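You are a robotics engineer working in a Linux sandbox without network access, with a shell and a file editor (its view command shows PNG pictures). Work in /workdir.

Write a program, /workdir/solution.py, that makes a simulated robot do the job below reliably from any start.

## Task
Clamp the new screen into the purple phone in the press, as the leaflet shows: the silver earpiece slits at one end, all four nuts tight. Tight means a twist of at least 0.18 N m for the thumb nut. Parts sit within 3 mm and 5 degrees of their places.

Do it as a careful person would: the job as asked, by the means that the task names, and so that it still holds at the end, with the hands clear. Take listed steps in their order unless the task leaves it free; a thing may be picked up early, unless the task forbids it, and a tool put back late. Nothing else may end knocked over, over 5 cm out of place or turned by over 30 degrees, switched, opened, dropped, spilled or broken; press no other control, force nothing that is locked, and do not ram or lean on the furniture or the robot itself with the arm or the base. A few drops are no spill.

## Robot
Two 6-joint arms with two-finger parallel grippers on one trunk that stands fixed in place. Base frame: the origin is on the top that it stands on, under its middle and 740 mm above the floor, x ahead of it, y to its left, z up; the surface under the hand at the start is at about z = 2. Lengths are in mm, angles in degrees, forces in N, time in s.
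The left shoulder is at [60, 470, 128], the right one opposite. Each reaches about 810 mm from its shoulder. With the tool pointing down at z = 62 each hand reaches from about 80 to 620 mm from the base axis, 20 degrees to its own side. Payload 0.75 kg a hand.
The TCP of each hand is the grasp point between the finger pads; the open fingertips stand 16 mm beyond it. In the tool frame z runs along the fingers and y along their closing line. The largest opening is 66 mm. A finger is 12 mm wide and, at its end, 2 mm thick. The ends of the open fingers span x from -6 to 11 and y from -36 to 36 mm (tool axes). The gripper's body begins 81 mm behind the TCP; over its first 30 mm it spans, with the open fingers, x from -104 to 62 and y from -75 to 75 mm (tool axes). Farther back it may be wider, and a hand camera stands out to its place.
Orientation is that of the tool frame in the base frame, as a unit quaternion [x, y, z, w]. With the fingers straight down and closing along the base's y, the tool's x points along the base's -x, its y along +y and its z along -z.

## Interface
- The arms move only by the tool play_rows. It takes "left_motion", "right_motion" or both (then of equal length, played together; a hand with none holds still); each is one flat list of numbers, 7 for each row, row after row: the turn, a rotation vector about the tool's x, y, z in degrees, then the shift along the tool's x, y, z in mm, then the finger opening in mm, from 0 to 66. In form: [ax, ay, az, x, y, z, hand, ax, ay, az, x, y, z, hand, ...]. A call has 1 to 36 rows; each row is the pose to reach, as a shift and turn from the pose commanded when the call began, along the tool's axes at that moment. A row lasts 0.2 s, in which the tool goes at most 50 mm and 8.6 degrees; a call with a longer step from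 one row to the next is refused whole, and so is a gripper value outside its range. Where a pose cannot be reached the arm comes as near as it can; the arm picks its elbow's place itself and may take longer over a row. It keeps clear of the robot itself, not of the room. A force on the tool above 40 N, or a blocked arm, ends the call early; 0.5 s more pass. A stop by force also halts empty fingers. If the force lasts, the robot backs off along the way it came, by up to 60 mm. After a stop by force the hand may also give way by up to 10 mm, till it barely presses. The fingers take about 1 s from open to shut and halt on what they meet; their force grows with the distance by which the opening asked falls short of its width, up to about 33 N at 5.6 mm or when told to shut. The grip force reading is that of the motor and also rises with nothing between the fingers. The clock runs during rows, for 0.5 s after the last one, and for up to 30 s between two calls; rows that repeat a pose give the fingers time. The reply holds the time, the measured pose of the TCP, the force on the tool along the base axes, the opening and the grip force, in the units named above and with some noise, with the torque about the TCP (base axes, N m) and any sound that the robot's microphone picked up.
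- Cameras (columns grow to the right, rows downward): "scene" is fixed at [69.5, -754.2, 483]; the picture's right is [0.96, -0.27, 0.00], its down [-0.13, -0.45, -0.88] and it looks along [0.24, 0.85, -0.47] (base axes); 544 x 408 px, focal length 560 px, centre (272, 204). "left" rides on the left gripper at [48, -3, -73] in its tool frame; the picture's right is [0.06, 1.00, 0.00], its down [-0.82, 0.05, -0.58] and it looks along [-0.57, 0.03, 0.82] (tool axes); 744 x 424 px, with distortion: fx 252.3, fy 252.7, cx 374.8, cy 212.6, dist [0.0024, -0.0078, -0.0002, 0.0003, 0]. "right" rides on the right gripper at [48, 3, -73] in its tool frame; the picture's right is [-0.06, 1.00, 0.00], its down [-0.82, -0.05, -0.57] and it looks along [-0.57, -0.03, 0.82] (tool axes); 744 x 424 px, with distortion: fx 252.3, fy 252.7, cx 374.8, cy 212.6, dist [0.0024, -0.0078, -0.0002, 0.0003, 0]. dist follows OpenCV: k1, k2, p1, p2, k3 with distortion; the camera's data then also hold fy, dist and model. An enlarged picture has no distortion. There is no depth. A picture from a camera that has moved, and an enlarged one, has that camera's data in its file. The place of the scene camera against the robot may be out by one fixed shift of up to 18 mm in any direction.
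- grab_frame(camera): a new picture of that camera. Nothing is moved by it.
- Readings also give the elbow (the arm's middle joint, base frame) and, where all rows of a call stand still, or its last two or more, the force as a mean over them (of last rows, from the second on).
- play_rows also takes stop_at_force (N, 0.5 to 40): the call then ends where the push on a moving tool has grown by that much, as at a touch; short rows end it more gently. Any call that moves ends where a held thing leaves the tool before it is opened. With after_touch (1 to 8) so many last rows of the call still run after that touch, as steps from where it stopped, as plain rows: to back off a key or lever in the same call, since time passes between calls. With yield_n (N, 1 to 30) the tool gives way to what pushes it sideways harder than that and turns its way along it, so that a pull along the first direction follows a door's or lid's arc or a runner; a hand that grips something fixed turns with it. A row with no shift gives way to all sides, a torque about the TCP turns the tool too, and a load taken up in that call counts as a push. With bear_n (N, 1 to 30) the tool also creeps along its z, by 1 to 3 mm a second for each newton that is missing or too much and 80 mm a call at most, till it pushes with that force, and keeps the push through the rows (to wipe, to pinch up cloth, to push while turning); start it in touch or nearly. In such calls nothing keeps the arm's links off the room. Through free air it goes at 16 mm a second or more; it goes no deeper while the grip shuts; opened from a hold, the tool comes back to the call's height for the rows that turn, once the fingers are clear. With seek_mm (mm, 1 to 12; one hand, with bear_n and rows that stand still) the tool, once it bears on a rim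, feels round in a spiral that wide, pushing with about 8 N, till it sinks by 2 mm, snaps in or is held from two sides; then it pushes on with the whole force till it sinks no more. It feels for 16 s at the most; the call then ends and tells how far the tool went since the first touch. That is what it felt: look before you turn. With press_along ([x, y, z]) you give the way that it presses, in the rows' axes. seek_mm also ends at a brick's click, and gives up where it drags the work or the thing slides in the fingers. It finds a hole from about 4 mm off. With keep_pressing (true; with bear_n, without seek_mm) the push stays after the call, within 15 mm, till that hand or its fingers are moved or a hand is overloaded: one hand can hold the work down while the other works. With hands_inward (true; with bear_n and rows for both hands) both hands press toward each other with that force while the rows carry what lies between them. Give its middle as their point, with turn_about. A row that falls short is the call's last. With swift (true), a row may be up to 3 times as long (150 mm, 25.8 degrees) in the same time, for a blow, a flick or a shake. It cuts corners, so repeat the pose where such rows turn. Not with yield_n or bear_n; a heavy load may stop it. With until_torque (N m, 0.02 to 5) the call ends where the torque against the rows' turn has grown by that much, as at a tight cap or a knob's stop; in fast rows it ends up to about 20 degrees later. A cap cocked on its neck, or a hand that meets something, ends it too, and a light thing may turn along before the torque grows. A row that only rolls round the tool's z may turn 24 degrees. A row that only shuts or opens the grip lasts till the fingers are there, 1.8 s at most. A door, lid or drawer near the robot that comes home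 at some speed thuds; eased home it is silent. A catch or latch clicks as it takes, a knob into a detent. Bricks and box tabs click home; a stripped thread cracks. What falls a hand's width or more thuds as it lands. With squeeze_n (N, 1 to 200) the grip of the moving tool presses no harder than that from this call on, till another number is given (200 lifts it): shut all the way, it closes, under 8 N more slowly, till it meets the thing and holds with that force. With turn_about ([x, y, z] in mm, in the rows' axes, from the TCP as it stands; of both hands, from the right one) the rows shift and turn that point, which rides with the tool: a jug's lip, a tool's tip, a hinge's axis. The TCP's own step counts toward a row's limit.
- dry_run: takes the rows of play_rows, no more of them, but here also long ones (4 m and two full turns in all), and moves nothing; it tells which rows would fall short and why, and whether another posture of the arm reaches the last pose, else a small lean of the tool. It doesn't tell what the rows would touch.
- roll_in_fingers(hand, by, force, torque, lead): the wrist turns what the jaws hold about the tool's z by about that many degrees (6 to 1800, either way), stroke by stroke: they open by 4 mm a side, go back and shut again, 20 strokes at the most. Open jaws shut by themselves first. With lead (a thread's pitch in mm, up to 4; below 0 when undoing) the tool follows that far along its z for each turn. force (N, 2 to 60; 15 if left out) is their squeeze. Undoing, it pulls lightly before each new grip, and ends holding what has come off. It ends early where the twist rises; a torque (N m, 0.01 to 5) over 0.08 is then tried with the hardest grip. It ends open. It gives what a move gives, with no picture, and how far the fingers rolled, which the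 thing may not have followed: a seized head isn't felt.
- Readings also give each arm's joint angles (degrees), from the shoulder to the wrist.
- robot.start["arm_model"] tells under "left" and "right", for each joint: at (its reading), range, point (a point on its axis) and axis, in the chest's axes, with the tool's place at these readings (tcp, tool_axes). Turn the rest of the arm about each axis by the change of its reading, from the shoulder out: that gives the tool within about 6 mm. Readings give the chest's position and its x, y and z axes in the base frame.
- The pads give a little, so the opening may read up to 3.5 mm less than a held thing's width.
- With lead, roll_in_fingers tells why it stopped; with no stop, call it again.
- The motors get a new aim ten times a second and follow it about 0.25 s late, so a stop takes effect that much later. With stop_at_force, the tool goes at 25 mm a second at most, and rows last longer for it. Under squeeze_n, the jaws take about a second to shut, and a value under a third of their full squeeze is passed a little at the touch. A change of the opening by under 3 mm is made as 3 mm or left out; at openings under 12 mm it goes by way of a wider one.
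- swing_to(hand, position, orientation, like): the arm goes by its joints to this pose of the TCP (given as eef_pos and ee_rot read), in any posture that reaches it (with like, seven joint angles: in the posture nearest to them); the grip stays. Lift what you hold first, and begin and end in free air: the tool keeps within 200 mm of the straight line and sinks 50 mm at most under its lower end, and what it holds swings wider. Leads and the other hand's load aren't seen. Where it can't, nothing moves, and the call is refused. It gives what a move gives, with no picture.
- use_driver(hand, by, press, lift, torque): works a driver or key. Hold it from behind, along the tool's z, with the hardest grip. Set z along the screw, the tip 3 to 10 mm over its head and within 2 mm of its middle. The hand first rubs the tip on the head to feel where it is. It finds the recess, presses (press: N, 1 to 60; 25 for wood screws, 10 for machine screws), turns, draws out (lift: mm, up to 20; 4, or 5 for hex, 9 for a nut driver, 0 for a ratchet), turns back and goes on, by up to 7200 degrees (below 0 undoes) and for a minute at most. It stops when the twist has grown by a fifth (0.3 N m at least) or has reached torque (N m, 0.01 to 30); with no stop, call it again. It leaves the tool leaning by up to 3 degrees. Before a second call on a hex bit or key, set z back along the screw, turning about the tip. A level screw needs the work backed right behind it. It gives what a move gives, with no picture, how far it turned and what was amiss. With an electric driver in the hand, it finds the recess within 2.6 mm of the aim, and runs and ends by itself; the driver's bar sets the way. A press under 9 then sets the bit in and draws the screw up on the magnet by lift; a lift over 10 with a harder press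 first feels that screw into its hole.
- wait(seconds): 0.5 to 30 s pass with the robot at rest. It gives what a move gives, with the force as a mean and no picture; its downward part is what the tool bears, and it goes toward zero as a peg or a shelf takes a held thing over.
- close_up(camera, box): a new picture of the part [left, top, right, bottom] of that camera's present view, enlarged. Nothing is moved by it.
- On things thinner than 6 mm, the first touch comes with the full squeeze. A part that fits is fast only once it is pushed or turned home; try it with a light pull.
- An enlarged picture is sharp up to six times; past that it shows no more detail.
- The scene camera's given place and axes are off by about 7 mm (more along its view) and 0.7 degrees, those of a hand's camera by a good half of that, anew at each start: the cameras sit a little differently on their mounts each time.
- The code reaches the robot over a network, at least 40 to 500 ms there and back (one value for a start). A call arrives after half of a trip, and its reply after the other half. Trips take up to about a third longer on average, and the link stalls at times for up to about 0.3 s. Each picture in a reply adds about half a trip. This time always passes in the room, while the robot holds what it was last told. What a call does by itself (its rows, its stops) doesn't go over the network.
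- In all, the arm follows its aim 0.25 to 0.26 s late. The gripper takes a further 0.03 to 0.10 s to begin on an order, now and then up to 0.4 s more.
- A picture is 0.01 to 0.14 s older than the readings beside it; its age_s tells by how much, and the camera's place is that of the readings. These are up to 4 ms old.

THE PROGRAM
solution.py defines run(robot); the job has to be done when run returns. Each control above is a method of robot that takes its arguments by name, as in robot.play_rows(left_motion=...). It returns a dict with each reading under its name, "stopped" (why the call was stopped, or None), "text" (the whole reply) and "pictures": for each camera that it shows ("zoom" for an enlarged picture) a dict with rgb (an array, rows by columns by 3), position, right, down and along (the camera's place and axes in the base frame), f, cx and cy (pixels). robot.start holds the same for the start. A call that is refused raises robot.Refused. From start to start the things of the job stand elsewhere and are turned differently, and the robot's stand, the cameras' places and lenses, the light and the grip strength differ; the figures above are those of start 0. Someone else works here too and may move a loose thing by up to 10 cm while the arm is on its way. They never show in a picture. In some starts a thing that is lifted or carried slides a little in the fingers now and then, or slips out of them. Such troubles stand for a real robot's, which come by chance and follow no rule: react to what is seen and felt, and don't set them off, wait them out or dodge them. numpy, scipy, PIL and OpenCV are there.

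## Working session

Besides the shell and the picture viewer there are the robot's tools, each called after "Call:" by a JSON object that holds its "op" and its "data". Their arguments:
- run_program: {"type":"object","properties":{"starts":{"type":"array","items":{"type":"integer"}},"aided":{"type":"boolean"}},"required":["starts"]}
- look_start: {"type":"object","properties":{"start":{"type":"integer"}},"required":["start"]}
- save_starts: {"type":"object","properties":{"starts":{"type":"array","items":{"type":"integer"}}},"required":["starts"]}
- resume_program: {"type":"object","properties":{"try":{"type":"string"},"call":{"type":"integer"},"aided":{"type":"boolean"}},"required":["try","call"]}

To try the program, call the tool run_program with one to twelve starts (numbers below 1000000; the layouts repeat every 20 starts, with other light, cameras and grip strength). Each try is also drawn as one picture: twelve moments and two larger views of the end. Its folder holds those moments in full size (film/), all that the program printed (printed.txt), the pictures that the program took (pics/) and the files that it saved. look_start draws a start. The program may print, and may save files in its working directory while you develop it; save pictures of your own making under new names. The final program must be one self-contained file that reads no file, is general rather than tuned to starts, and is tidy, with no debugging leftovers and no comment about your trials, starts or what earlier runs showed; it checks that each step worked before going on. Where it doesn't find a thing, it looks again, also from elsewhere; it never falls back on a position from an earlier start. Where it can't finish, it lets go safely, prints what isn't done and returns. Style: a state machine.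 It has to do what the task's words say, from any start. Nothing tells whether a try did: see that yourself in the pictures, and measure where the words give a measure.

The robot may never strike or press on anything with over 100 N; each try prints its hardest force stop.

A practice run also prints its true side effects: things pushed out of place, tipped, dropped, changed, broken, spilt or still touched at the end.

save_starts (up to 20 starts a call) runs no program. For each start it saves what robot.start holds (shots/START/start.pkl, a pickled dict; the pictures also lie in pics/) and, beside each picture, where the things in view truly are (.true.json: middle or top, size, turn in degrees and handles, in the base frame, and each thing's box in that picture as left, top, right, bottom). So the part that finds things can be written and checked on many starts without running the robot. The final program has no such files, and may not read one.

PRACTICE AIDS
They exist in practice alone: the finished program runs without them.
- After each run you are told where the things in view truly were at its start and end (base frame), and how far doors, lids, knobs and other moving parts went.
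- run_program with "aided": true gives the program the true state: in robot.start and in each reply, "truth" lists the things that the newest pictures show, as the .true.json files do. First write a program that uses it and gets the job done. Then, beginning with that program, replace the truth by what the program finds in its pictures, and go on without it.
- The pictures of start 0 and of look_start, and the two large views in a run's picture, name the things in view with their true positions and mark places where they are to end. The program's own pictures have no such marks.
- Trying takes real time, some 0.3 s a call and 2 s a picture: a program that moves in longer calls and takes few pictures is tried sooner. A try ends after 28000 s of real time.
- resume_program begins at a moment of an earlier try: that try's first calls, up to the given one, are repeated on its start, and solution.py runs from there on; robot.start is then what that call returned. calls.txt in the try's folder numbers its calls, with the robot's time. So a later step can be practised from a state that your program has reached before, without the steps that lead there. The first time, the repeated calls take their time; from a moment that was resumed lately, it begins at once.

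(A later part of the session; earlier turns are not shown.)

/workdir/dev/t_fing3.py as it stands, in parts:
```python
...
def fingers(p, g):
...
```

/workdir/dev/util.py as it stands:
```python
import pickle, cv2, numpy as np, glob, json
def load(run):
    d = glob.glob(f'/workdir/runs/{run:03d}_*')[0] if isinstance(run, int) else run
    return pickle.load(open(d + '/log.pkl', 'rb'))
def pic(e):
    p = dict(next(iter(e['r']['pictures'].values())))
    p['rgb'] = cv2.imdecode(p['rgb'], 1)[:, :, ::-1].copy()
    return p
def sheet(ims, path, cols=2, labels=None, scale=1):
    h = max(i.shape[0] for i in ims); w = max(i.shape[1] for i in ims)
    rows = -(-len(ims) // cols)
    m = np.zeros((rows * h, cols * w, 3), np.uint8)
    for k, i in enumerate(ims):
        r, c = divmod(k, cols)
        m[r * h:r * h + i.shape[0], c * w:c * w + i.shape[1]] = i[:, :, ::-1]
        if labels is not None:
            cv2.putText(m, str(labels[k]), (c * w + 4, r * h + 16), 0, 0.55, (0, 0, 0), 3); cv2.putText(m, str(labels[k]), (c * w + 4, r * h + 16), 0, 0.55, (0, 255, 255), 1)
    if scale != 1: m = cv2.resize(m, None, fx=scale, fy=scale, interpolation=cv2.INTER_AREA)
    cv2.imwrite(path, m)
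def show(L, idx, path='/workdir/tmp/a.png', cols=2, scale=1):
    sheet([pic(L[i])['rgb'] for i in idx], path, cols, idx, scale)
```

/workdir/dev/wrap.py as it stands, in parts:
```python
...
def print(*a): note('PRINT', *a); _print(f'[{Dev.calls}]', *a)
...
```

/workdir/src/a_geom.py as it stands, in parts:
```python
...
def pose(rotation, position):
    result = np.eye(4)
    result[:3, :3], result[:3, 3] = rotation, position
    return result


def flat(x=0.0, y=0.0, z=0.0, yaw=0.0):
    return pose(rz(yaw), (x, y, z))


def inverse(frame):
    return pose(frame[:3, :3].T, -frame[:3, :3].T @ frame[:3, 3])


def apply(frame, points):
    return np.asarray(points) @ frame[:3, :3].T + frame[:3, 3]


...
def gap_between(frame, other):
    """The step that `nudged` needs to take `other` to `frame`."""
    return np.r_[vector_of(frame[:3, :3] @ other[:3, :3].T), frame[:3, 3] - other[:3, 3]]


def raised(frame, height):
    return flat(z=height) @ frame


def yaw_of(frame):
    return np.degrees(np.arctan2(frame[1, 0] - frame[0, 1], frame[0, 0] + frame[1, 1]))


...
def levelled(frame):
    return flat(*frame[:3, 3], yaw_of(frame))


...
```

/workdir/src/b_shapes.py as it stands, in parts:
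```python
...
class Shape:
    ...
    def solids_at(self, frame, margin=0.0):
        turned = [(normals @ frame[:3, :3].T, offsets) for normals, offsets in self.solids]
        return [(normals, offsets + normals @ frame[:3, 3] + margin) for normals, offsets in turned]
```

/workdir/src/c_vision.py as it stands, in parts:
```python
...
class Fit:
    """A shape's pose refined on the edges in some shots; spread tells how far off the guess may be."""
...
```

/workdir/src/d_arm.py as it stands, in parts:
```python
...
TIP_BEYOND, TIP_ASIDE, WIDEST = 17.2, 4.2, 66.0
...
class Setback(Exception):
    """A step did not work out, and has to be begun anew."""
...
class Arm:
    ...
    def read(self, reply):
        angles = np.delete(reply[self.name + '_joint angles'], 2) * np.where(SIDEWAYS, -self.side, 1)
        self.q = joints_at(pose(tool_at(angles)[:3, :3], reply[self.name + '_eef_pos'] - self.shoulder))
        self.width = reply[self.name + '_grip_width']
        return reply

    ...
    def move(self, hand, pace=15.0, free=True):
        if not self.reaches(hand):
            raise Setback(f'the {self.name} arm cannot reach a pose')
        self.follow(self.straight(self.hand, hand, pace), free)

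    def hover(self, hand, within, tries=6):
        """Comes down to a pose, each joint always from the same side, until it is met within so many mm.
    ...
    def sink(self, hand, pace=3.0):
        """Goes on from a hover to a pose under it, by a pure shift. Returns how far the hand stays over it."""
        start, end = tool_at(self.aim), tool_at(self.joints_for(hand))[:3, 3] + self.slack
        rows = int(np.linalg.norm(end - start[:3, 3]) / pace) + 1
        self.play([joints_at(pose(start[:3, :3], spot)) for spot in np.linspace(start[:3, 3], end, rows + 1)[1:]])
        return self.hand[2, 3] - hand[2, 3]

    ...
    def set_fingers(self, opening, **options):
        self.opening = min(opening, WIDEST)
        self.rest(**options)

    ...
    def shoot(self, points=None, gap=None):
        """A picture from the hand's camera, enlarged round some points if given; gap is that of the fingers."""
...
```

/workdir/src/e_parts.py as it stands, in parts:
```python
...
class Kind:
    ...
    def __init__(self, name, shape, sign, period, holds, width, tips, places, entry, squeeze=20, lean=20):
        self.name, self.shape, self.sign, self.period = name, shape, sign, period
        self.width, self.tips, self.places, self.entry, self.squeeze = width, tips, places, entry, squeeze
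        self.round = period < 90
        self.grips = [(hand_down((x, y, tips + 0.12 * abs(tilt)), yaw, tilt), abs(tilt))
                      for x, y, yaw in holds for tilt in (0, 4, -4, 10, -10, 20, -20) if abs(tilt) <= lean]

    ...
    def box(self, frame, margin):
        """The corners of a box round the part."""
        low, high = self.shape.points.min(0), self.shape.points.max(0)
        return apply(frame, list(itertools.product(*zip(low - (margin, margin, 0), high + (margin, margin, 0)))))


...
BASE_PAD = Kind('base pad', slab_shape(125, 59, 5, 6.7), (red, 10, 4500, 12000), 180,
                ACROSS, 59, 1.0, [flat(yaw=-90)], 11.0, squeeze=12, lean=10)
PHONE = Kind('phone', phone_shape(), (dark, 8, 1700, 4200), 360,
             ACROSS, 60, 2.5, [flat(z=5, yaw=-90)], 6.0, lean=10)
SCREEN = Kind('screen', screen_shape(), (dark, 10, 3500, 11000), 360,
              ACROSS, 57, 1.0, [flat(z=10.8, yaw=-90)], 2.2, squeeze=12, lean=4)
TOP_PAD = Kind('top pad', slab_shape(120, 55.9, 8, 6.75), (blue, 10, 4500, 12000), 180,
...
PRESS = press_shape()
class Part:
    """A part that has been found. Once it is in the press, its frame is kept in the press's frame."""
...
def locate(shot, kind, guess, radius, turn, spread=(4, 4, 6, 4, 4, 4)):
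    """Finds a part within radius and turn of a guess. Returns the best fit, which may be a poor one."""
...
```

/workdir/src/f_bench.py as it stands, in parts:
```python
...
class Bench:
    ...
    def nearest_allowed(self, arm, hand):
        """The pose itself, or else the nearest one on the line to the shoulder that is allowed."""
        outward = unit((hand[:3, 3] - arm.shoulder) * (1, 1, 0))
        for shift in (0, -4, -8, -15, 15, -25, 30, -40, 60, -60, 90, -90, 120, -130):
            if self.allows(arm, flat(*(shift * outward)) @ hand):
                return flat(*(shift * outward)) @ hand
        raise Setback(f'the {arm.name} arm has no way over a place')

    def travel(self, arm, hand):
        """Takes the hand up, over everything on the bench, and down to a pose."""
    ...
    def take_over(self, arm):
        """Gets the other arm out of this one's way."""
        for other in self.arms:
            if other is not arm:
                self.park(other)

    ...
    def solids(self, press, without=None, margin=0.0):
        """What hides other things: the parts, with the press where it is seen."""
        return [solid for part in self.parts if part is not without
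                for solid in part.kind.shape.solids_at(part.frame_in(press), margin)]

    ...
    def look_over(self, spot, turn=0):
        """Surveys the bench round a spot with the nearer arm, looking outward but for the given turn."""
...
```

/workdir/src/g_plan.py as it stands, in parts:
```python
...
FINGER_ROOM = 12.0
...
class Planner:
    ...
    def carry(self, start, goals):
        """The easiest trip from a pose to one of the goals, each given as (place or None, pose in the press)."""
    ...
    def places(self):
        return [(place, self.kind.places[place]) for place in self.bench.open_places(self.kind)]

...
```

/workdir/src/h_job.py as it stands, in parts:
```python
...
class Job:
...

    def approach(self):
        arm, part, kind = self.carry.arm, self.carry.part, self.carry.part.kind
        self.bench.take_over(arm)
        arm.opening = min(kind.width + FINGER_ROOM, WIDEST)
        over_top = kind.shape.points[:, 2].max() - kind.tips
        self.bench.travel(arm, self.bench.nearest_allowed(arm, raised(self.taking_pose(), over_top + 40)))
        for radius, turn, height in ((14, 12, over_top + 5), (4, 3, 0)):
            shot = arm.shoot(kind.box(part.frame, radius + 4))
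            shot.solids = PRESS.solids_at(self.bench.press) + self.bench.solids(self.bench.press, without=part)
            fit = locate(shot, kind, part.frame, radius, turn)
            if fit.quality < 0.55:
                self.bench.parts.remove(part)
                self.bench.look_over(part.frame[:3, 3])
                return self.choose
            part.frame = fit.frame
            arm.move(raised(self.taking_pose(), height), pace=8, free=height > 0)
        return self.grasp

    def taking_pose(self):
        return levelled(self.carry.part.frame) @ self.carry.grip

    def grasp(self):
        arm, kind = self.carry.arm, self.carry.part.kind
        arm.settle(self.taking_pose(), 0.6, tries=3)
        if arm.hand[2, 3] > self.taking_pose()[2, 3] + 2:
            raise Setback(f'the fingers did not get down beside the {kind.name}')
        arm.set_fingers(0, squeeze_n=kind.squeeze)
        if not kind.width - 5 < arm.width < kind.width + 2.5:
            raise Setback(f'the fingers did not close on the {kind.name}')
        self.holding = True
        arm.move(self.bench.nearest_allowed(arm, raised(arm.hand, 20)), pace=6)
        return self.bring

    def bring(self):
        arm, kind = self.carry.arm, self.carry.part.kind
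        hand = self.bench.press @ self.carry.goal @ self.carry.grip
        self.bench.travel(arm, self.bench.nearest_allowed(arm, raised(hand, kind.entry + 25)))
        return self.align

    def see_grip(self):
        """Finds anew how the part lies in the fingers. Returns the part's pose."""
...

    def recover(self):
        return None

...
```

```bash
cd /workdir && cat src/f_bench.py src/g_plan.py; cat dev/wrap.py build.py dev/lib.py
```

```text
# ---------------------------------------------------------------------------------------------
# The bench: what stands where, and which poses of the hands are free
# ---------------------------------------------------------------------------------------------

# The work station, from the table top under the middle of the press.
MAT_LOW, MAT_HIGH, MAT_COLOUR = np.array([-89, -310]), np.array([221, 310]), np.array([160, 150, 127])
LEAFLET = np.array([(238, -212, 0), (238, 222, 0), (391, 222, 275), (391, -212, 275)], float)
BOTTLES = (((63, -392), 24, 100), ((7, -452), 20, 70), ((-27, -395), 20, 50))
SIDE_WALL = 590.0

TRAVEL_HEIGHT = 115.0


def column(centre, radii, heights):
    return np.concatenate([np.c_[polygon(np.interp(z, heights, radii), 32, centre), np.full(32, z)]
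                           for z in np.arange(heights[0], heights[-1] + 1, 10)])


def hand_boxes(gap):
    """Boxes (low, high) round one half of a hand, in x, distance from the middle and height over the tips."""
    levels = (0, 5, 10, 16, 24, 34, 46, 70, 97)
    boxes = [((min(-6, -1 - 0.364 * top), gap / 2 - 3, bottom),
              (max(11, 9.2 + 0.183 * top), gap / 2 + 2.5 + 0.474 * top * (1.35 if top > 50 else 1), top))
             for bottom, top in zip(levels, levels[1:])]
    boxes += [((20, 0, 65), (85, 35, 135)), ((-108, 0, 97), (62, 75, 140)), ((-60, 0, 140), (60, 60, 250))]
    return np.array(boxes, float).transpose(1, 0, 2)


def clearance(hand, gap, points):
    """How near the hand comes to the points that are higher than its fingertips."""
    points = points[(points[:, 2] > hand[2, 3] - 0.5) & (np.abs(points[:, :2] - hand[:2, 3]) < 190).all(1)]
    local = apply(inverse(hand), points) * (1, 1, -1)
    local[:, 1] = np.abs(local[:, 1])
    low, high = hand_boxes(gap)
    outside = np.maximum(low - local[:, None], local[:, None] - high).clip(0)
    return np.sqrt((outside ** 2).sum(2).min(initial=1e4))


class Bench:
    """The press, the parts found so far and the furniture round them."""

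    def __init__(self, arms, press):
        self.arms, self.press, self.parts, self.risers = arms, press, [], []

    @property
    def origin(self):
        return self.press[:3, 3] * (1, 1, 0)

    def loose(self, kind):
        return [part for part in self.parts if part.kind is kind and part.place is None]

    def open_places(self, kind):
        taken = [part.place for part in self.parts if part.kind is kind]
        return [place for place in range(len(kind.places)) if place not in taken]

    def missing(self, kind):
        return len(self.open_places(kind)) - len(self.loose(kind))

    # Room for the hands

    def obstacles(self, without=None):
        across, up = np.meshgrid(np.linspace(0, 1, 44), np.linspace(0, 1, 30))
        leaflet = LEAFLET[0] + np.outer(across, LEAFLET[1] - LEAFLET[0]) + np.outer(up, LEAFLET[3] - LEAFLET[0])
        points = [leaflet + self.origin, apply(self.press, PRESS.points), column((0, 0), (65, 65, 50), (0, 50, 400))]
        points += [column(centre, (radius, radius), (0, top)) + self.origin for centre, radius, top in BOTTLES]
        points += [column(arm.shoulder[:2], (110, 110, 72, 72), (0, 15, 80, 200)) for arm in self.arms]
        points += [apply(part.frame_in(self.press), part.kind.shape.points) for part in self.parts if part is not without]
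        return np.concatenate(points + self.risers)

    def allows(self, arm, hand):
        """Whether the arm reaches the pose with its elbow clear of the side wall."""
        q = arm.joints_for(hand)
        corner = arm.shoulder + rz(q[0]) @ ry(q[1]) @ (0, 0, UPPER_ARM[2])
        return arm.reaches(hand) and corner[1] + 55 < self.origin[1] + SIDE_WALL

    def nearest_allowed(self, arm, hand):
        """The pose itself, or else the nearest one on the line to the shoulder that is allowed."""
        outward = unit((hand[:3, 3] - arm.shoulder) * (1, 1, 0))
        for shift in (0, -4, -8, -15, 15, -25, 30, -40, 60, -60, 90, -90, 120, -130):
            if self.allows(arm, flat(*(shift * outward)) @ hand):
                return flat(*(shift * outward)) @ hand
        raise Setback(f'the {arm.name} arm has no way over a place')

    def travel(self, arm, hand):
        """Takes the hand up, over everything on the bench, and down to a pose."""
        obstacles = self.obstacles()
        for height in (TRAVEL_HEIGHT, 160, 220, 290):
            ends = [self.nearest_allowed(arm, raised(end, max(height - end[2, 3], 0))) for end in (arm.hand, hand)]
            first, last = (arm.joints_for(end) for end in ends)
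            way = np.linspace(first, last, 3 + int(np.abs(last - first).max() / 6))
            if all(clearance(arm.hand_at(q), WIDEST, obstacles) > 10 for q in way[1:-1]):
                break
        arm.follow(arm.straight(arm.hand, ends[0], 25) + list(way[1:]) + arm.straight(ends[1], hand, 25))

    def resting_pose(self, arm):
        return hand_down(arm.shoulder + (300, 0, 110), 0)

    def park(self, arm):
        if np.linalg.norm(gap_between(arm.hand, self.resting_pose(arm))[3:]) > 50:
            self.travel(arm, self.resting_pose(arm))

    def take_over(self, arm):
        """Gets the other arm out of this one's way."""
        for other in self.arms:
            if other is not arm:
                self.park(other)

    # Looking

    def solids(self, press, without=None, margin=0.0):
        """What hides other things: the parts, with the press where it is seen."""
        return [solid for part in self.parts if part is not without
                for solid in part.kind.shape.solids_at(part.frame_in(press), margin)]

    def balance(self, arm, shots):
        """Sets a camera's colours so that the mat looks as it should."""
        spots = np.array([(x, y, 2) for x in range(MAT_LOW[0] + 9, MAT_HIGH[0], 12)
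                          for y in range(MAT_LOW[1] + 9, MAT_HIGH[1], 12) if abs(x) > 80 or abs(y) > 115]) + self.origin
        colours = np.concatenate([shot.colours(shot.pixels(spots))[shot.shows(spots)] for shot in shots])
        arm.gain = arm.gain * MAT_COLOUR / np.median(colours, 0)

    def spots(self, shot, sign):
        """The middles of the patches in a shot that have a part's colour and size."""
        test, height, least, most = sign
        grain, half, middle = 1.5, 280, self.origin + (66, 0, height)
        view, known = shot.from_above(middle, half, grain)
        y, x = (np.indices(known.shape) - half) * grain + middle[1::-1, None, None]
        known &= np.hypot(x - shot.eye[0], y - shot.eye[1]) < 1.3 * shot.eye[2]
        known &= (np.abs(x - middle[0]) < 270) & (y > middle[1] - 385) & (np.hypot(x, y) > 70)
        for arm in self.arms:
            known &= np.hypot(x - arm.shoulder[0], y - arm.shoulder[1]) > 112
        known = known.astype(np.uint8)
        for cover in [LEAFLET + self.origin] + [apply(self.press, PRESS.points[PRESS.group != 'bolt'])] * (test is dark):
            cells = (shot.on_level(shot.pixels(cover), height)[:, :2] - middle[:2]) / grain + half
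            cv2.fillConvexPoly(known, cv2.convexHull(cells.clip(-2e4, 2e4).astype(np.int32)), 0)
        brush = cv2.getStructuringElement(cv2.MORPH_ELLIPSE, (1 + 2 * int(0.2 * np.sqrt(least) / grain),) * 2)
        patches = cv2.morphologyEx(test(view) & known, cv2.MORPH_OPEN, brush)
        _, _, sizes, centres = cv2.connectedComponentsWithStats(patches)
        return [middle + (*(centre - half) * grain, 0) for size, centre in zip(sizes[1:, 4], centres[1:])
                if least < size * grain ** 2 < most]

    def survey(self, arm):
        """Adds the parts that the hand's camera sees from where it is."""
        overview = arm.shoot()
        for kinds in ((BASE_PAD,), (TOP_PAD,), (PHONE,), (SCREEN,), (PLATE,), (STOP, NUT), (SPACER,)):
            if any(self.missing(kind) > 0 for kind in kinds):
                for spot in self.spots(overview, kinds[0].sign):
                    if not any(part.covers(spot, self.press, 4) for part in self.parts):
                        self.identify(arm, kinds, spot)

    def identify(self, arm, kinds, spot):
        """Looks closely at a spot, and adds the part that lies there if it is of one of the kinds."""
        size = kinds[0].shape.radius
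        radius = 8 + 0.3 * size
        shot = arm.shoot(spot + (size + radius) * np.array(list(itertools.product((-1, 1), (-1, 1), (0,)))))
        shot.solids = PRESS.solids_at(self.press)
        found = []
        for kind in kinds:
            fit = locate(shot, kind, flat(*(spot - kind.shape.middle)[:2], 3), radius, 180)
            whole = shot.shows(apply(fit.frame, kind.shape.points)).mean() > 0.75
            if whole and fit.quality > 0.62 and tilt_of(fit.frame) < 15 and -6 < fit.frame[2, 3] < 16:
                found.append((fit.quality, kind, fit.frame))
        if found:
            _, kind, frame = max(found, key=lambda entry: entry[0])
            self.parts.append(Part(kind, frame))

    def look_over(self, spot, turn=0):
        """Surveys the bench round a spot with the nearer arm, looking outward but for the given turn."""
        arm = min(self.arms, key=lambda arm: np.linalg.norm(arm.shoulder[:2] - spot[:2]))
        away = spot[:2] - arm.shoulder[:2]
        yaw = np.degrees(np.arctan2(away[1], away[0])) + turn
        hand = hand_down((*spot[:2], 230), yaw) @ flat(x=40)
        self.take_over(arm)
        arm.opening = 14
        self.travel(arm, self.nearest_allowed(arm, hand))
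        self.survey(arm)
# ---------------------------------------------------------------------------------------------
# Choosing the next move
# ---------------------------------------------------------------------------------------------

FINGER_ROOM = 12.0


class Carry:
    """One trip of a part: with which arm and grip, and to which place of the press or spot of the table.

    grip is the hand's pose in the part's frame; goal is the part's pose in the press's frame.
    """

    def __init__(self, cost, arm=None, part=None, grip=None, goal=None, place=None):
        self.cost, self.arm, self.part, self.grip, self.goal, self.place = cost, arm, part, grip, goal, place


class Planner:
    """Finds the easiest trip for one part, by way of a free spot where one grip will not do."""

    def __init__(self, bench, part):
        self.bench, self.part, self.kind = bench, part, part.kind
        self.obstacles, self.strains = bench.obstacles(without=part), {}

    def strain(self, arm, hand, rise):
        """How awkward it is to take the pose from so much higher; infinite where it cannot be done."""
        key = (arm.name, rise, *np.round(hand[:3], 2).flat)
        if key not in self.strains:
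            self.strains[key] = np.inf
            if self.bench.allows(arm, raised(hand, rise)) and self.bench.allows(arm, hand):
                room = clearance(hand, min(self.kind.width + FINGER_ROOM, WIDEST), self.obstacles)
                q = arm.joints_for(raised(hand, rise))
                if room > 0.5:
                    self.strains[key] = (1.5 * max(5 - room, 0) + 0.3 * max(38 - q[2], 0) + 0.3 * max(q[2] - 140, 0)
                                         + 0.4 * max(abs(q[5]) - 150, 0) + 0.005 * abs(q[5]))
        return self.strains[key]

    def carry(self, start, goals):
        """The easiest trip from a pose to one of the goals, each given as (place or None, pose in the press)."""
        best, press = Carry(np.inf), self.bench.press
        for arm, (grip, lean) in itertools.product(self.bench.arms, self.kind.grips):
            taking = 0.2 * lean + self.strain(arm, start @ grip, 15)
            for (place, goal), turn in itertools.product(goals, range(0, 360, self.kind.period)):
                if taking >= best.cost:
                    break
                if place is None or not (self.kind is NUT and lean):
                    hand = press @ goal @ flat(yaw=turn) @ grip
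                    looking_away = (hand[:2, 0] @ (press[:2, 3] - hand[:2, 3])) / 50 * (place is not None)
                    cost = taking + self.strain(arm, hand, self.kind.entry + 8) + 2 + looking_away
                    if cost < best.cost:
                        best = Carry(cost, arm, self.part, grip, goal @ flat(yaw=turn), place)
        return best

    def free_spots(self):
        """Level spots with room round them, those nearest to both arms first."""
        size, origin = self.kind.shape.radius, self.bench.origin
        low = self.obstacles[self.obstacles[:, 2] < 80, :2]
        spots = []
        for spot in itertools.product(range(-180, 200, 20), range(-280, 281, 20)):
            inside = min(*(spot - MAT_LOW), *(MAT_HIGH - spot))
            on_press = (np.abs(spot) < (75, 110)).all()
            on_part = any(part.covers(origin + (*spot, 0), self.bench.press, 0) for part in self.bench.parts)
            room = np.linalg.norm(low - origin[:2] - spot, axis=1).min()
            if abs(inside) > size + 3 and room > size + 14 and not on_press and not on_part and origin[0] + spot[0] > 70:
                spots.append(origin + (*spot, 2.0 * (inside > 0)))
        return sorted(spots, key=lambda spot: max(np.linalg.norm(spot - arm.shoulder) for arm in self.bench.arms))

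    def direct(self):
        return self.carry(levelled(self.part.frame), self.places())

    def places(self):
        return [(place, self.kind.places[place]) for place in self.bench.open_places(self.kind)]

    def by_way_of_table(self):
        best, tried = Carry(np.inf), 0
        for spot, yaw in itertools.product(self.free_spots(), range(0, self.kind.period, 30)):
            frame = self.kind.turned(flat(*(spot - self.kind.shape.middle * (1, 1, 0))), yaw)
            first = self.carry(levelled(self.part.frame), [(None, inverse(self.bench.press) @ frame)])
            if first.cost < best.cost:
                first.cost += self.carry(frame, self.places()).cost
                best = min(best, first, key=lambda carry: carry.cost)
            tried += np.isfinite(best.cost)
            if tried > 60:
                break
        return best


def next_carry(bench, kind):
    """The easiest trip that brings some part of a kind nearer to its place, or None."""
    planners = [Planner(bench, part) for part in bench.loose(kind)]
    best = min((planner.direct() for planner in planners), key=lambda carry: carry.cost)
    for planner in planners:
        if best.cost > 16:
            detour = planner.by_way_of_table()
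            detour.cost += 4
            best = min(best, detour, key=lambda carry: carry.cost)
    return best if np.isfinite(best.cost) else None

# ======================================================================= DEV WRAPPER
import pickle, io, time, base64, zlib, traceback, sys
np.set_printoptions(precision=2, suppress=True, linewidth=220)
class Dev:
    calls = 0; log = []; lines = []; shots = []; robot = None; t = 0; cps = {}; truth = {}; job = None
def note(*a): Dev.lines.append(f'[{Dev.calls} {Dev.t:.0f}] ' + ' '.join(str(x) for x in a))
_print = print
def print(*a): note('PRINT', *a); _print(f'[{Dev.calls}]', *a)
class Proxy:
    def __init__(s, robot): s._r = robot; s.start = robot.start; s.Refused = robot.Refused
    def __getattr__(s, name):
        f = getattr(s._r, name)
        def g(**kw):
            try: r = f(**kw)
            except s.Refused as e: note('REFUSED', name, e); raise
            Dev.calls += 1; Dev.t = r.get('t', Dev.t) or Dev.t
            odd = {k: v for k, v in r.items() if not k.startswith(('left_', 'right_', 'chest', 'text', 'pictures', 'truth')) and k not in ('t', 'taken') and v is not None and 'joints allow' not in k and 'cx and cy' not in k}
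            if odd: note('ODD', name, odd)
            Dev.log.append((Dev.calls, name, kw, {k: v for k, v in r.items() if k not in ('pictures',)}))
            return r
        return g
def shape_name(shape): return next((k.name for k in LEAFLET_ORDER if k.shape is shape), 'press' if shape is PRESS else 'other')
class Pk(pickle.Pickler):
    def persistent_id(s, o):
        if isinstance(o, Proxy): return 'robot'
        if isinstance(o, Kind): return 'kind:' + o.name
        if isinstance(o, type) and o.__module__ == Job.__module__: return 'class:' + o.__name__
class Up(pickle.Unpickler):
    def persistent_load(s, p):
        return Dev.robot if p == 'robot' else globals()[p[6:]] if p.startswith('class:') else next(k for k in LEAFLET_ORDER if k.name == p[5:])
def freeze(o):
    b = io.BytesIO(); Pk(b).dump(o); return b.getvalue()
def patch(cls, name, after=None, before=None):
    f = getattr(cls, name)
    def g(self, *a, **k):
        st = before(self, *a, **k) if before else None
        r = f(self, *a, **k)
        if after: after(self, r, st, *a, **k)
        return r
    g.__name__ = name; setattr(cls, name, g)
def _shot(arm, shot, st, *a, **k):
    shot.rec = dict(call=Dev.calls, arm=arm.name, gain=arm.gain.copy(), camera=shot.camera, hand=arm.hand, q=arm.q, mask=cv2.imencode('.png', shot.masked)[1], fits=[]); Dev.shots.append(shot.rec)
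def _fit(fit, r, st, shots, shape, guess, spread, *a, **k):
    for s in shots:
        if hasattr(s, 'rec'): s.rec['camera'] = s.camera; s.rec['solids'] = s.solids; s.rec['fits'].append((shape_name(shape), fit.frame, fit.quality, fit.count, guess, spread))
    if shape is PRESS: note('  press', f'q{fit.quality:.2f} n{fit.count}', gap_between(fit.frame, Dev.job.bench.press), 'sd', fit.spread)
_locate = locate
def locate(shot, kind, guess, *a, **k):
    fit = _locate(shot, kind, guess, *a, **k); note('  locate', kind.name, f'q{fit.quality:.2f} n{fit.count}', fit.frame[:3, 3], 'gap', gap_between(fit.frame, guess), f'tilt {tilt_of(fit.frame):.1f}'); return fit
def _follow(arm, r, q0, path, *a, **k):
    last = Dev.log[-1][3]
    note('  move', arm.name[0], len(path), 'to', arm.hand[:3, 3].round(1), 'dq', (path[-1] - q0).round(1), 'miss', gap_between(arm.hand, arm.hand_at(path[-1])), 'F', last[arm.name + '_force'], 'w', arm.width)
    Dev.log[-1][3]['follow'] = dict(arm=arm.name, q0=q0, path=np.array(path), q=arm.q, bias=arm.bias.copy(), a=a, k=k)
patch(Arm, 'shoot', _shot); patch(Fit, '__init__', _fit); patch(Arm, 'follow', _follow, lambda arm, *a, **k: arm.q.copy())
def _hover(arm, r, c0, hand, *a, **k):
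    note('  hover', Dev.calls - c0, 'miss', gap_between(arm.hand, hand), 'trim', arm.trim + arm.bias, 'F', Dev.log[-1][3][arm.name + '_force'])
    Dev.log[-1][3]['hover'] = dict(arm=arm.name, hand=hand, aim=arm.aim, q=arm.q, ways=np.sign(arm.joints_for(hand) - arm.joints_for(raised(hand, 6)) + 0.03 * SIDEWAYS)[[5, 1, 2, 3, 4, 5]])
patch(Arm, 'hover', _hover, lambda arm, *a, **k: Dev.calls)
patch(Arm, 'sink', lambda arm, r, st, hand, *a, **k: note('  sink z', round(hand[2, 3], 1), 'miss', gap_between(arm.hand, hand), 'F', Dev.log[-1][3][arm.name + '_force'], 'w', arm.width))
patch(Arm, 'set_fingers', lambda arm, r, st, *a, **k: note('  fingers', a, k, 'w', arm.width, 'grip', Dev.log[-1][3][arm.name + '_grasp_force']))
def _state(name):
    def before(job):
        c = job.carry
        note('STATE', name, *((c.part.kind.name, c.arm.name, 'place', c.place, f'cost {c.cost:.1f}', 'lean', round(180 - tilt_of(c.grip)), 'hand yaw', round(yaw_of(job.bench.press @ c.goal @ c.grip @ pose(ry(180), (0, 0, 0))))) if name == 'approach' else ()))
        Dev.cps[(Dev.calls, name)] = freeze(job)
        if STOP_AT and STOP_AT(job, name): raise KeyboardInterrupt
    patch(Job, name, None, before)
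STOP_AT = None; RESUME = None; EXPERIMENT = None
#SETTINGS
import inspect as _i
for _n in 'prepare measure_arms survey choose approach grasp bring align insert release inspect recover finish start_nut run_down tighten put_down review'.split():
    if hasattr(Job, _n): _state(_n)
def run(robot):
    Dev.robot = Proxy(robot); t0 = time.time()
    try:
        if RESUME:
            Dev.calls, name, blob = RESUME; Dev.job = job = Up(io.BytesIO(zlib.decompress(base64.b64decode(blob)))).load()
            EXPERIMENT(job) if EXPERIMENT else job.run(getattr(job, name))
        else:
            Dev.job = job = Job(Dev.robot); job.run()
    except KeyboardInterrupt: pass
    except Exception: print(traceback.format_exc())
    finally:
        Dev.cps[(Dev.calls, 'end')] = freeze(Dev.job)
        _print('calls', Dev.calls, 'sim', round(Dev.t), 'real', round(time.time() - t0), 'cpu', round(time.process_time()))
        open('notes.txt', 'w').write('\n'.join(Dev.lines) + '\n')
        pickle.dump(dict(log=Dev.log, shots=Dev.shots, cps=Dev.cps), open('dev.pkl', 'wb'))
"""build.py [final] | [resume RUN CALL STATE] [set 'python code'] [exp file]"""
import sys, glob, pickle, base64, zlib
src = '\n\n'.join(open(f).read().rstrip('\n') + '\n' for f in sorted(glob.glob('/workdir/src/*.py')))
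a = sys.argv[1:]
if a[:1] != ['final']:
    settings = ''
    while a:
        if a[0] == 'resume':
            d = glob.glob(f'/workdir/runs/{a[1]}*')[0]; cps = pickle.load(open(d + '/dev.pkl', 'rb'))['cps']
            key = next(k for k in cps if k[0] == int(a[2]) and (k[1] == a[3] or not any(j == (int(a[2]), a[3]) for j in cps)))
            settings += f'RESUME = ({key[0]}, {a[3]!r}, {base64.b64encode(zlib.compress(cps[key]))!r})\n'; print(d, key); a = a[4:]
        elif a[0] == 'set': settings += a[1] + '\n'; a = a[2:]
        elif a[0] == 'exp': settings += open(a[1]).read() + '\n'; a = a[2:]
    src += open('/workdir/dev/wrap.py').read().replace('#SETTINGS', settings)
compile(src, 'solution.py', 'exec'); open('/workdir/solution.py', 'w').write(src); print(len(src.splitlines()), 'lines')
import sys, glob, pickle, json, os
for f in sorted(glob.glob('/workdir/src/[a-z]_*.py')): exec(compile(open(f).read(), f, 'exec'))
from util import load, pic, sheet, show
np.set_printoptions(precision=2, suppress=True, linewidth=200)
def cam_read(p): return pose(Rotation.from_matrix(np.c_[p['right'], p['down'], p['along']]).as_matrix(), p['position'])
def drawn(shot, items, scale=1):
    im = np.clip(shot.image, 0, 255).astype(np.uint8).copy()
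    im[shot.masked > 0] = (im[shot.masked > 0] * 0.7 + np.array([0, 0, 60])).astype(np.uint8)
    if scale != 1: im = cv2.resize(im, None, fx=scale, fy=scale, interpolation=cv2.INTER_CUBIC)
    for shape, frame in items:
        t = Trace(shot, shape, frame).search(2)
        for u, ok, d in zip(t.pixels, t.found, t.offset):
            u = (u + 0.5) * scale - 0.5
            cv2.circle(im, tuple(int(a) for a in np.round(u * 16)), 20, (0, 255, 0) if ok and abs(d) < 1 else (255, 0, 255) if ok else (0, 120, 255), -1, cv2.LINE_AA, 4)
    return im
from scipy.optimize import least_squares
def bundle(groups, build, par, free, reaches=(8, 4, 2, 2), spread=(1e3,) * 6, verbose=True):
    """groups: list of [frame, shots, extra]; build(par, extra) -> Shape with a constant number of points"""
    par = dict(par); prior = np.diag(1 / np.array(spread, float) ** 2); g0 = [g[0].copy() for g in groups]
    for reach in reaches:
        data = []; cache = {}
        for g in groups:
            ts = []
            for s in g[1]:
                key = getattr(s, 'g', g[2])
                if key not in cache:
                    sh = build(par, key); dP = []
                    for k in free:
                        p2 = dict(par); p2[k] += 1e-5; s2 = build(p2, key)
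                        if len(s2.points) != len(sh.points): p2[k] -= 2e-5; dP.append((sh.points - build(p2, key).points) / 1e-5)
                        else: dP.append((s2.points - sh.points) / 1e-5)
                    cache[key] = sh, np.array(dP).reshape(len(free), len(sh.points), 3)
                sh, dP = cache[key]
                t = Trace(s, sh, g[0]).search(reach)
                eye = apply(inverse(g[0]), s.eye); keep = sh.visible_from(eye); keep[keep] = s.shows(apply(g[0], sh.points[keep]))
                t.dP = dP[:, keep]; t.P0 = t.points.copy(); ts.append(t)
            data.append(ts)
        xp = np.zeros(len(free)); G = len(groups); n = 6 * G + len(free)
        for sweep in range(5):
            H = np.eye(n) * 1e-3; b = np.zeros(n); allr = []
            for gi, (g, ts) in enumerate(zip(groups, data)):
                idx = np.r_[6 * gi:6 * gi + 6, 6 * G:n]
                for t in ts:
                    t.points = t.P0 + np.einsum('k,knj->nj', xp, t.dP)
                    r, J = t.equations(g[0]); Jp = np.einsum('nj,knj->nk', J[:, 3:] @ g[0][:3, :3], t.dP[:, t.found]); J = np.c_[J, Jp]
                    w = 1 / (1 + (r / max(reach / (1.5 + sweep), 0.5)) ** 2) ** 2
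                    H[np.ix_(idx, idx)] += J.T @ (w[:, None] * J); b[idx] += J.T @ (w * r); allr.append(r)
                H[6 * gi:6 * gi + 6, 6 * gi:6 * gi + 6] += prior; b[6 * gi:6 * gi + 6] += prior @ gap_between(g[0], g0[gi])
            x = -np.linalg.solve(H, b); xp += x[6 * G:]
            for gi, g in enumerate(groups): g[0] = nudged(g[0], x[6 * gi:6 * gi + 6])
        for k, d in zip(free, xp): par[k] += d
        r = np.concatenate(allr)
    sd = np.sqrt(np.diag(np.linalg.inv(H)))[6 * G:] * 0.4
    if verbose: print(len(r), 'med', np.median(np.abs(r)).round(3), 'inl', (np.abs(r) < 1).mean().round(2), ' '.join(f'{k}={par[k]:.3f}({s:.2f})' for k, s in zip(free, sd)))
    return par
```

View /workdir/start0/pics/000_scene.png

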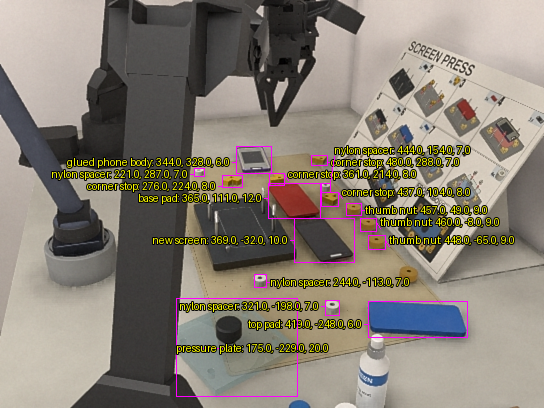

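```bash
cd /workdir && python3 - <<'EOF'
import re
p='src/h_job.py'; s=open(p).read()
a=s.index("    def approach(self):"); b=s.index("    def recover(self):")
s=s[:a]+'''    def approach(self):
        arm, part, kind = self.carry.arm, self.carry.part, self.carry.part.kind
        self.bench.take_over(arm)
        arm.opening = min(kind.width + FINGER_ROOM, WIDEST)
        over_top = kind.height - kind.tips
        self.bench.travel(arm, self.bench.nearest_allowed(arm, raised(self.taking_pose(), over_top + 35)))
        if not self.see_part(14, 12):
            return self.choose
        arm.move(raised(self.taking_pose(), over_top + 9))
        if not self.see_part(4, 3):
            return self.choose
        arm.hover(raised(self.taking_pose(), over_top + 2), 1.0, tries=4)
        return self.grasp

    def see_part(self, radius, turn):
        """Finds the part anew where it lay. If it has gone, it is forgotten and the bench is looked over."""
        arm, part, kind = self.carry.arm, self.carry.part, self.carry.part.kind
        shot = arm.shoot(kind.box(part.frame, radius + 4))
        shot.solids = PRESS.solids_at(self.bench.press) + self.bench.solids(self.bench.press, without=part)
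        fit = locate(shot, kind, part.frame, radius, turn)
        if fit.quality < 0.55:
            self.bench.parts.remove(part)
            self.bench.look_over(part.frame[:3, 3])
            return False
        part.frame = fit.frame
        return True

    def taking_pose(self):
        return levelled(self.carry.part.frame) @ self.carry.grip

    def grasp(self):
        arm, kind = self.carry.arm, self.carry.part.kind
        if arm.sink(self.taking_pose()) > 2.5:
            raise Setback(f'the fingers did not get down beside the {kind.name}')
        arm.set_fingers(0, squeeze_n=kind.squeeze)
        if not kind.width - 5 < arm.width < kind.width + 2.5:
            raise Setback(f'the fingers did not close on the {kind.name}')
        self.holding = True
        arm.move(self.bench.nearest_allowed(arm, raised(arm.hand, 20)), pace=6)
        return self.bring

    def bring(self):
        arm, kind = self.carry.arm, self.carry.part.kind
        hand = self.bench.press @ self.carry.goal @ self.carry.grip
        self.bench.travel(arm, self.bench.nearest_allowed(arm, raised(hand, kind.entry + 14)))
        return self.align

    def see_grip(self, shot):
        """Finds anew how the part lies in the fingers. Returns the part's pose."""
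        kind, hand = self.carry.part.kind, shot.camera @ inverse(self.carry.arm.lens)
        fit = locate(shot, kind, hand @ inverse(self.carry.grip), 5, 0, (2, 2, 2, 2, 2, 2))
        if fit.quality < 0.5:
            raise Setback(f'the {kind.name} is not seen in the fingers')
        self.carry.grip = inverse(fit.frame) @ hand
        return fit.frame

    def see_press(self, shot, hiding=()):
        """The press's pose as a shot shows it."""
        shot.solids = self.bench.solids(self.bench.press, without=self.carry.part, margin=1) + list(hiding)
        fit = Fit([shot], PRESS, self.bench.press, (0.4, 0.4, 0.4, 2, 2, 2))
        if fit.quality < 0.5:
            raise Setback('the press is not seen where it stood')
        return fit.frame

    def take_sights(self):
        """Works out from the held part and the press, as seen from here, where the hand has to go."""
        arm, kind = self.carry.arm, self.carry.part.kind
        near = arm.shoot(kind.box(arm.hand @ inverse(self.carry.grip), 6), gap=kind.width)
        wide = arm.shoot(gap=kind.width)
        press = self.see_press(wide, kind.shape.solids_at(self.see_grip(near), 1.5))
        self.target = press @ self.carry.goal @ self.carry.grip

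    def align(self):
        arm, kind = self.carry.arm, self.carry.part.kind
        for within in (1.0, 0.5):
            self.take_sights()
            arm.hover(raised(self.target, kind.entry + 2.5), within)
        return self.insert

    def insert(self):
        arm, kind = self.carry.arm, self.carry.part.kind
        if kind.entry > 5:
            if arm.sink(raised(self.target, kind.entry - 5), pace=2) > 2.5:
                raise Setback(f'the {kind.name} does not go in')
        arm.sink(raised(self.target, -1.5))
        return self.release

    def release(self):
        arm, part, kind = self.carry.arm, self.carry.part, self.carry.part.kind
        arm.set_fingers(kind.width + 8)
        self.holding = False
        part.frame = arm.hand @ inverse(self.carry.grip)
        arm.move(self.bench.nearest_allowed(arm, raised(arm.hand, kind.height + 15)), pace=8)
        return self.inspect

    def inspect(self):
        arm, part, kind = self.carry.arm, self.carry.part, self.carry.part.kind
        near, wide = arm.shoot(kind.box(part.frame, 10)), arm.shoot()
        near.solids = PRESS.solids_at(self.bench.press) + self.bench.solids(self.bench.press, without=part)
        part.frame = locate(near, kind, part.frame, 6, 6).frame
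        if self.carry.place is not None:
            press = self.see_press(wide, kind.shape.solids_at(part.frame, 1))
            seen, part.place = inverse(press) @ part.frame, self.carry.place
            part.frame = flat(*seen[:2, 3], self.carry.goal[2, 3], yaw_of(seen))
            print(kind.name, 'is in', gap_between(seen, self.carry.goal).round(2))
        return self.choose

'''+s[b:]
open(p,'w').write(s)

p='src/e_parts.py'; s=open(p).read()
s=s.replace("        self.round = period < 90\n","        self.height = shape.points[:, 2].max()\n")
s=s.replace("ACROSS, 57, 1.0, [flat(z=10.8","ACROSS, 57, 1.5, [flat(z=10.8")
open(p,'w').write(s)

p='src/f_bench.py'; s=open(p).read()
s=s.replace("points[:, 2] > hand[2, 3] - 0.5)","points[:, 2] > hand[2, 3] + 1)")
s=s.replace('''    def missing(self, kind):''','''    def place_for(self, kind, place):
        """Where a part belongs in the press's frame; the screen follows the phone as that lies."""
        if kind is SCREEN:
            phone = next(part for part in self.parts if part.kind is PHONE)
            return phone.frame @ inverse(PHONE.places[0]) @ kind.places[place]
        return kind.places[place]

    def missing(self, kind):''')
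s=s.replace('''            self.parts.append(Part(kind, frame))
''','''            self.parts.append(Part(kind, frame))
            if kind in (BASE_PAD, SCREEN):
                riser = [(x, y, 0) for x in range(-60, 61, 6) for y in range(-24, 25, 6)]
                self.risers.append(apply(flat(*frame[:2, 3], RISER_TOP, yaw_of(frame)), riser))
''')
s=s.replace("SIDE_WALL = 590.0\n","SIDE_WALL, RISER_TOP = 590.0, 9.0\n")
open(p,'w').write(s)
p='src/g_plan.py'; s=open(p).read()
s=s.replace("[(place, self.kind.places[place]) for place","[(place, self.bench.place_for(self.kind, place)) for place")
open(p,'w').write(s)
EOF
grep -n "round" src/*.py | grep -v "np.round\|rounded\|# \|\"\"\"" ; python3 - <<'EOF'
import pickle,glob
d=pickle.load(open(glob.glob('/workdir/runs/008_start0*')[0]+'/dev.pkl','rb'))
for c,n,kw,r in d['log'][:12]:
    print(n,{k:(v if not isinstance(v,str) else v[:80]) for k,v in r.items() if not k.startswith(('left_','right_','chest','text'))})
EOF
```

```text
src/h_job.py:213:            print(kind.name, 'is in', gap_between(seen, self.carry.goal).round(2))
swing_to {'stopped': None, 't': 0.8}
play_rows {'stopped': None, 't': 4.2, "left joints allow a turn about the tool's z of": [170.0, -170.0], 'follow': {'arm': 'left', 'q0': array([-4.21661025e+01,  1.37308377e+01,  7.46261927e+01, -1.84227546e-02,
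        9.28609072e+01, -4.19376436e+01]), 'path': array([[-3.83328204e+01,  1.14754155e+01,  7.66641985e+01,
        -1.67479587e-02,  9.29676019e+01, -3.81251306e+01],
       [-3.44995384e+01,  9.21999343e+00,  7.87022043e+01,
        -1.50731629e-02,  9.30742967e+01, -3.43126175e+01],
       [-3.06662564e+01,  6.96457131e+00,  8.07402101e+01,
        -1.33983670e-02,  9.31809914e+01, -3.05001044e+01],
       [-2.68329743e+01,  4.70914919e+00,  8.27782158e+01,
        -1.17235711e-02,  9.32876862e+01, -2.66875914e+01],
       [-2.29996923e+01,  2.45372707e+00,  8.48162216e+01,
        -1.00487752e-02,  9.33943809e+01, -2.28750783e+01],
       [-1.91664102e+01,  1.98304957e-01,  8.68542274e+01,
        -8.37397936e-03,  9.35010757e+01, -1.90625653e+01],
       [-1.53331282e+01, -2.05711716e+00,  8.88922331e+01,
        -6.69918349e-03,  9.36077704e+01, -1.52500522e+01],
       [-1.14998461e+01, -4.31253928e+00,  9.09302389e+01,
        -5.02438762e-03,  9.37144652e+01, -1.14375392e+01],
       [-7.66656409e+00, -6.56796140e+00,  9.29682447e+01,
        -3.34959175e-03,  9.38211599e+01, -7.62502611e+00],
       [-3.83328204e+00, -8.82338351e+00,  9.50062505e+01,
        -1.67479587e-03,  9.39278547e+01, -3.81251306e+00],
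       [ 0.00000000e+00, -1.10788056e+01,  9.70442562e+01,
         0.00000000e+00,  9.40345494e+01,  0.00000000e+00]]), 'q': array([ 1.52844030e-01, -1.12090483e+01,  9.66588577e+01, -1.15648663e-01,
        9.40920100e+01,  2.95387773e-02]), 'bias': array([-0.05349541,  0.04558492,  0.13488948,  0.        , -0.02011119,
       -0.01033857]), 'friction': array([0.23943119, 0.57395147, 0.52707971, 0.3       , 0.18850789,
       0.29409224]), 'a': (), 'k': {}}}
swing_to {'stopped': None, 't': 5.0}
play_rows {'stopped': None, 't': 8.7, "right joints allow a turn about the tool's z of": [170.0, -170.0], 'follow': {'arm': 'right', 'q0': array([ 6.16353692e+01,  2.38113287e+01,  5.33899892e+01, -4.54337084e-02,
        1.04079033e+02,  6.12810357e+01]), 'path': array([[ 5.60321538e+01,  2.06394983e+01,  5.73585589e+01,
        -4.13033713e-02,  1.03165898e+02,  5.57100325e+01],
       [ 5.04289384e+01,  1.74676679e+01,  6.13271286e+01,
        -3.71730341e-02,  1.02252763e+02,  5.01390292e+01],
       [ 4.48257230e+01,  1.42958375e+01,  6.52956984e+01,
        -3.30426970e-02,  1.01339629e+02,  4.45680260e+01],
       [ 3.92225077e+01,  1.11240072e+01,  6.92642681e+01,
        -2.89123599e-02,  1.00426494e+02,  3.89970227e+01],
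       [ 3.36192923e+01,  7.95217675e+00,  7.32328378e+01,
        -2.47820228e-02,  9.95133587e+01,  3.34260195e+01],
       [ 2.80160769e+01,  4.78034636e+00,  7.72014076e+01,
        -2.06516856e-02,  9.86002239e+01,  2.78550162e+01],
       [ 2.24128615e+01,  1.60851596e+00,  8.11699773e+01,
        -1.65213485e-02,  9.76870890e+01,  2.22840130e+01],
       [ 1.68096461e+01, -1.56331444e+00,  8.51385470e+01,
        -1.23910114e-02,  9.67739541e+01,  1.67130097e+01],
       [ 1.12064308e+01, -4.73514484e+00,  8.91071168e+01,
        -8.26067425e-03,  9.58608192e+01,  1.11420065e+01],
       [ 5.60321538e+00, -7.90697523e+00,  9.30756865e+01,
        -4.13033713e-03,  9.49476843e+01,  5.57100325e+00],
       [ 0.00000000e+00, -1.10788056e+01,  9.70442562e+01,
         0.00000000e+00,  9.40345494e+01,  0.00000000e+00]]), 'q': array([-1.90157259e-01, -1.10360442e+01,  9.66777355e+01,  7.57290036e-04,
        9.37853573e+01,  3.90793266e-02]), 'bias': array([ 0.06655504, -0.0149665 ,  0.12828226,  0.        ,  0.08721722,
       -0.01367776]), 'friction': array([0.23196855, 0.60855229, 0.52330415, 0.3       , 0.15016159,
       0.30781587]), 'a': (), 'k': {}}}
play_rows {'stopped': None, 't': 10.0, "left joints allow a turn about the tool's z of": [170.0, -170.0]}
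close_up {'stopped': None, '2.79 times; it has an f, cx and cy of its own': ''}
play_rows {'stopped': None, 't': 11.6, "right joints allow a turn about the tool's z of": [170.0, -170.0]}
close_up {'stopped': None, '2.79 times; it has an f, cx and cy of its own': ''}
play_rows {'stopped': None, 't': 15.8, "left joints allow a turn about the tool's z of": [170.0, -170.0], 'follow': {'arm': 'left', 'q0': array([ 1.36723066e-01, -1.12959125e+01,  9.67347759e+01,  4.16533654e-02,
        9.42631505e+01,  1.31785600e-02]), 'path': array([[ 1.36723066e-01, -1.12959125e+01,  9.67347759e+01,
         4.16533654e-02,  9.42631505e+01,  1.31785600e-02],
       [-5.30269581e+00, -1.17998634e+01,  9.69545731e+01,
         3.81822516e-02,  9.37445105e+01,  1.20803466e-02],
       [-1.07421147e+01, -1.23038143e+01,  9.71743702e+01,
         3.47111378e-02,  9.32258704e+01,  1.09821333e-02],
       [-1.61815336e+01, -1.28077652e+01,  9.73941673e+01,
         3.12400241e-02,  9.27072304e+01,  9.88391997e-03],
       [-2.16209524e+01, -1.33117161e+01,  9.76139644e+01,
         2.77689103e-02,  9.21885904e+01,  8.78570664e-03],
       [-2.70603713e+01, -1.38156670e+01,  9.78337615e+01,
         2.42977965e-02,  9.16699503e+01,  7.68749331e-03],
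       [-3.24997902e+01, -1.43196179e+01,  9.80535586e+01,
         2.08266827e-02,  9.11513103e+01,  6.58927998e-03],
       [-3.79392091e+01, -1.48235688e+01,  9.82733557e+01,
         1.73555689e-02,  9.06326703e+01,  5.49106665e-03],
       [-4.33786279e+01, -1.53275197e+01,  9.84931529e+01,
         1.38844551e-02,  9.01140302e+01,  4.39285332e-03],
       [-4.88180468e+01, -1.58314706e+01,  9.87129500e+01,
         1.04133414e-02,  8.95953902e+01,  3.29463999e-03],
       [-5.42574657e+01, -1.63354215e+01,  9.89327471e+01,
         6.94222757e-03,  8.90767502e+01,  2.19642666e-03],
       [-5.96968846e+01, -1.68393724e+01,  9.91525442e+01,
         3.47111378e-03,  8.85581102e+01,  1.09821333e-03],
       [-6.51363034e+01, -1.73433233e+01,  9.93723413e+01,
        -5.08739442e-16,  8.80394701e+01,  4.44421449e-16],
       [-6.51363034e+01, -1.73433233e+01,  9.93723413e+01,
        -5.08739442e-16,  8.80394701e+01,  4.44421449e-16]]), 'q': array([-6.49843305e+01, -1.73168359e+01,  9.92559298e+01,  2.61105503e-02,
        8.80030740e+01, -1.55248108e-01]), 'bias': array([-0.10668592,  0.03631435,  0.17563353,  0.        , -0.00737256,
       -0.01033857]), 'friction': array([0.23943119, 0.57395147, 0.52707971, 0.3       , 0.18850789,
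       0.29409224]), 'a': (), 'k': {}}}
close_up {'stopped': None, '1.46 times; it has an f, cx and cy of its own': ''}
grab_frame {'stopped': None, 'taken': ''}
play_rows {'stopped': None, 't': 20.4, "left joints allow a turn about the tool's z of": [170.0, -170.0], 'follow': {'arm': 'left', 'q0': array([-6.50804198e+01, -1.73482316e+01,  9.93012484e+01, -6.05047398e-03,
        8.79706073e+01, -2.66035980e-01]), 'path': array([[-6.50804198e+01, -1.73482366e+01,  9.93012490e+01,
        -6.05047398e-03,  8.79706088e+01, -2.66035980e-01],
       [-6.52237089e+01, -1.72834606e+01,  1.02151130e+02,
        -3.45598712e-01,  8.30739969e+01, -2.68100383e-01],
       [-6.53669980e+01, -1.72186845e+01,  1.05001011e+02,
        -6.85146951e-01,  7.81773850e+01, -2.70164786e-01],
       [-6.55102871e+01, -1.71539085e+01,  1.07850892e+02,
        -1.02469519e+00,  7.32807731e+01, -2.72229190e-01],
       [-6.56535762e+01, -1.70891324e+01,  1.10700773e+02,
        -1.36424343e+00,  6.83841612e+01, -2.74293593e-01],
       [-6.57968653e+01, -1.70243564e+01,  1.13550654e+02,
        -1.70379167e+00,  6.34875493e+01, -2.76357996e-01],
       [-6.59401544e+01, -1.69595803e+01,  1.16400535e+02,
        -2.04333990e+00,  5.85909373e+01, -2.78422399e-01],
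       [-6.60834435e+01, -1.68948043e+01,  1.19250417e+02,
        -2.38288814e+00,  5.36943254e+01, -2.80486802e-01],
       [-6.62267326e+01, -1.68300282e+01,  1.22100298e+02,
        -2.72243638e+00,  4.87977135e+01, -2.82551205e-01],
       [-6.63700217e+01, -1.67652522e+01,  1.24950179e+02,
        -3.06198462e+00,  4.39011016e+01, -2.84615608e-01],
       [-6.63700217e+01, -1.67652522e+01,  1.24950179e+02,
        -3.06198462e+00,  4.39011016e+01, -2.84615608e-01]]), 'q': array([-66.26514976, -16.65303615, 124.62840998,  -3.16700191,
        43.9139753 ,  -0.39731794]), 'bias': array([-0.14339112, -0.00296126,  0.28825259,  0.03675605, -0.01187836,
       -0.01033857]), 'friction': array([0.23943119, 0.57395147, 0.52707971, 0.3       , 0.18850789,
       0.29409224]), 'a': (), 'k': {}}}
```

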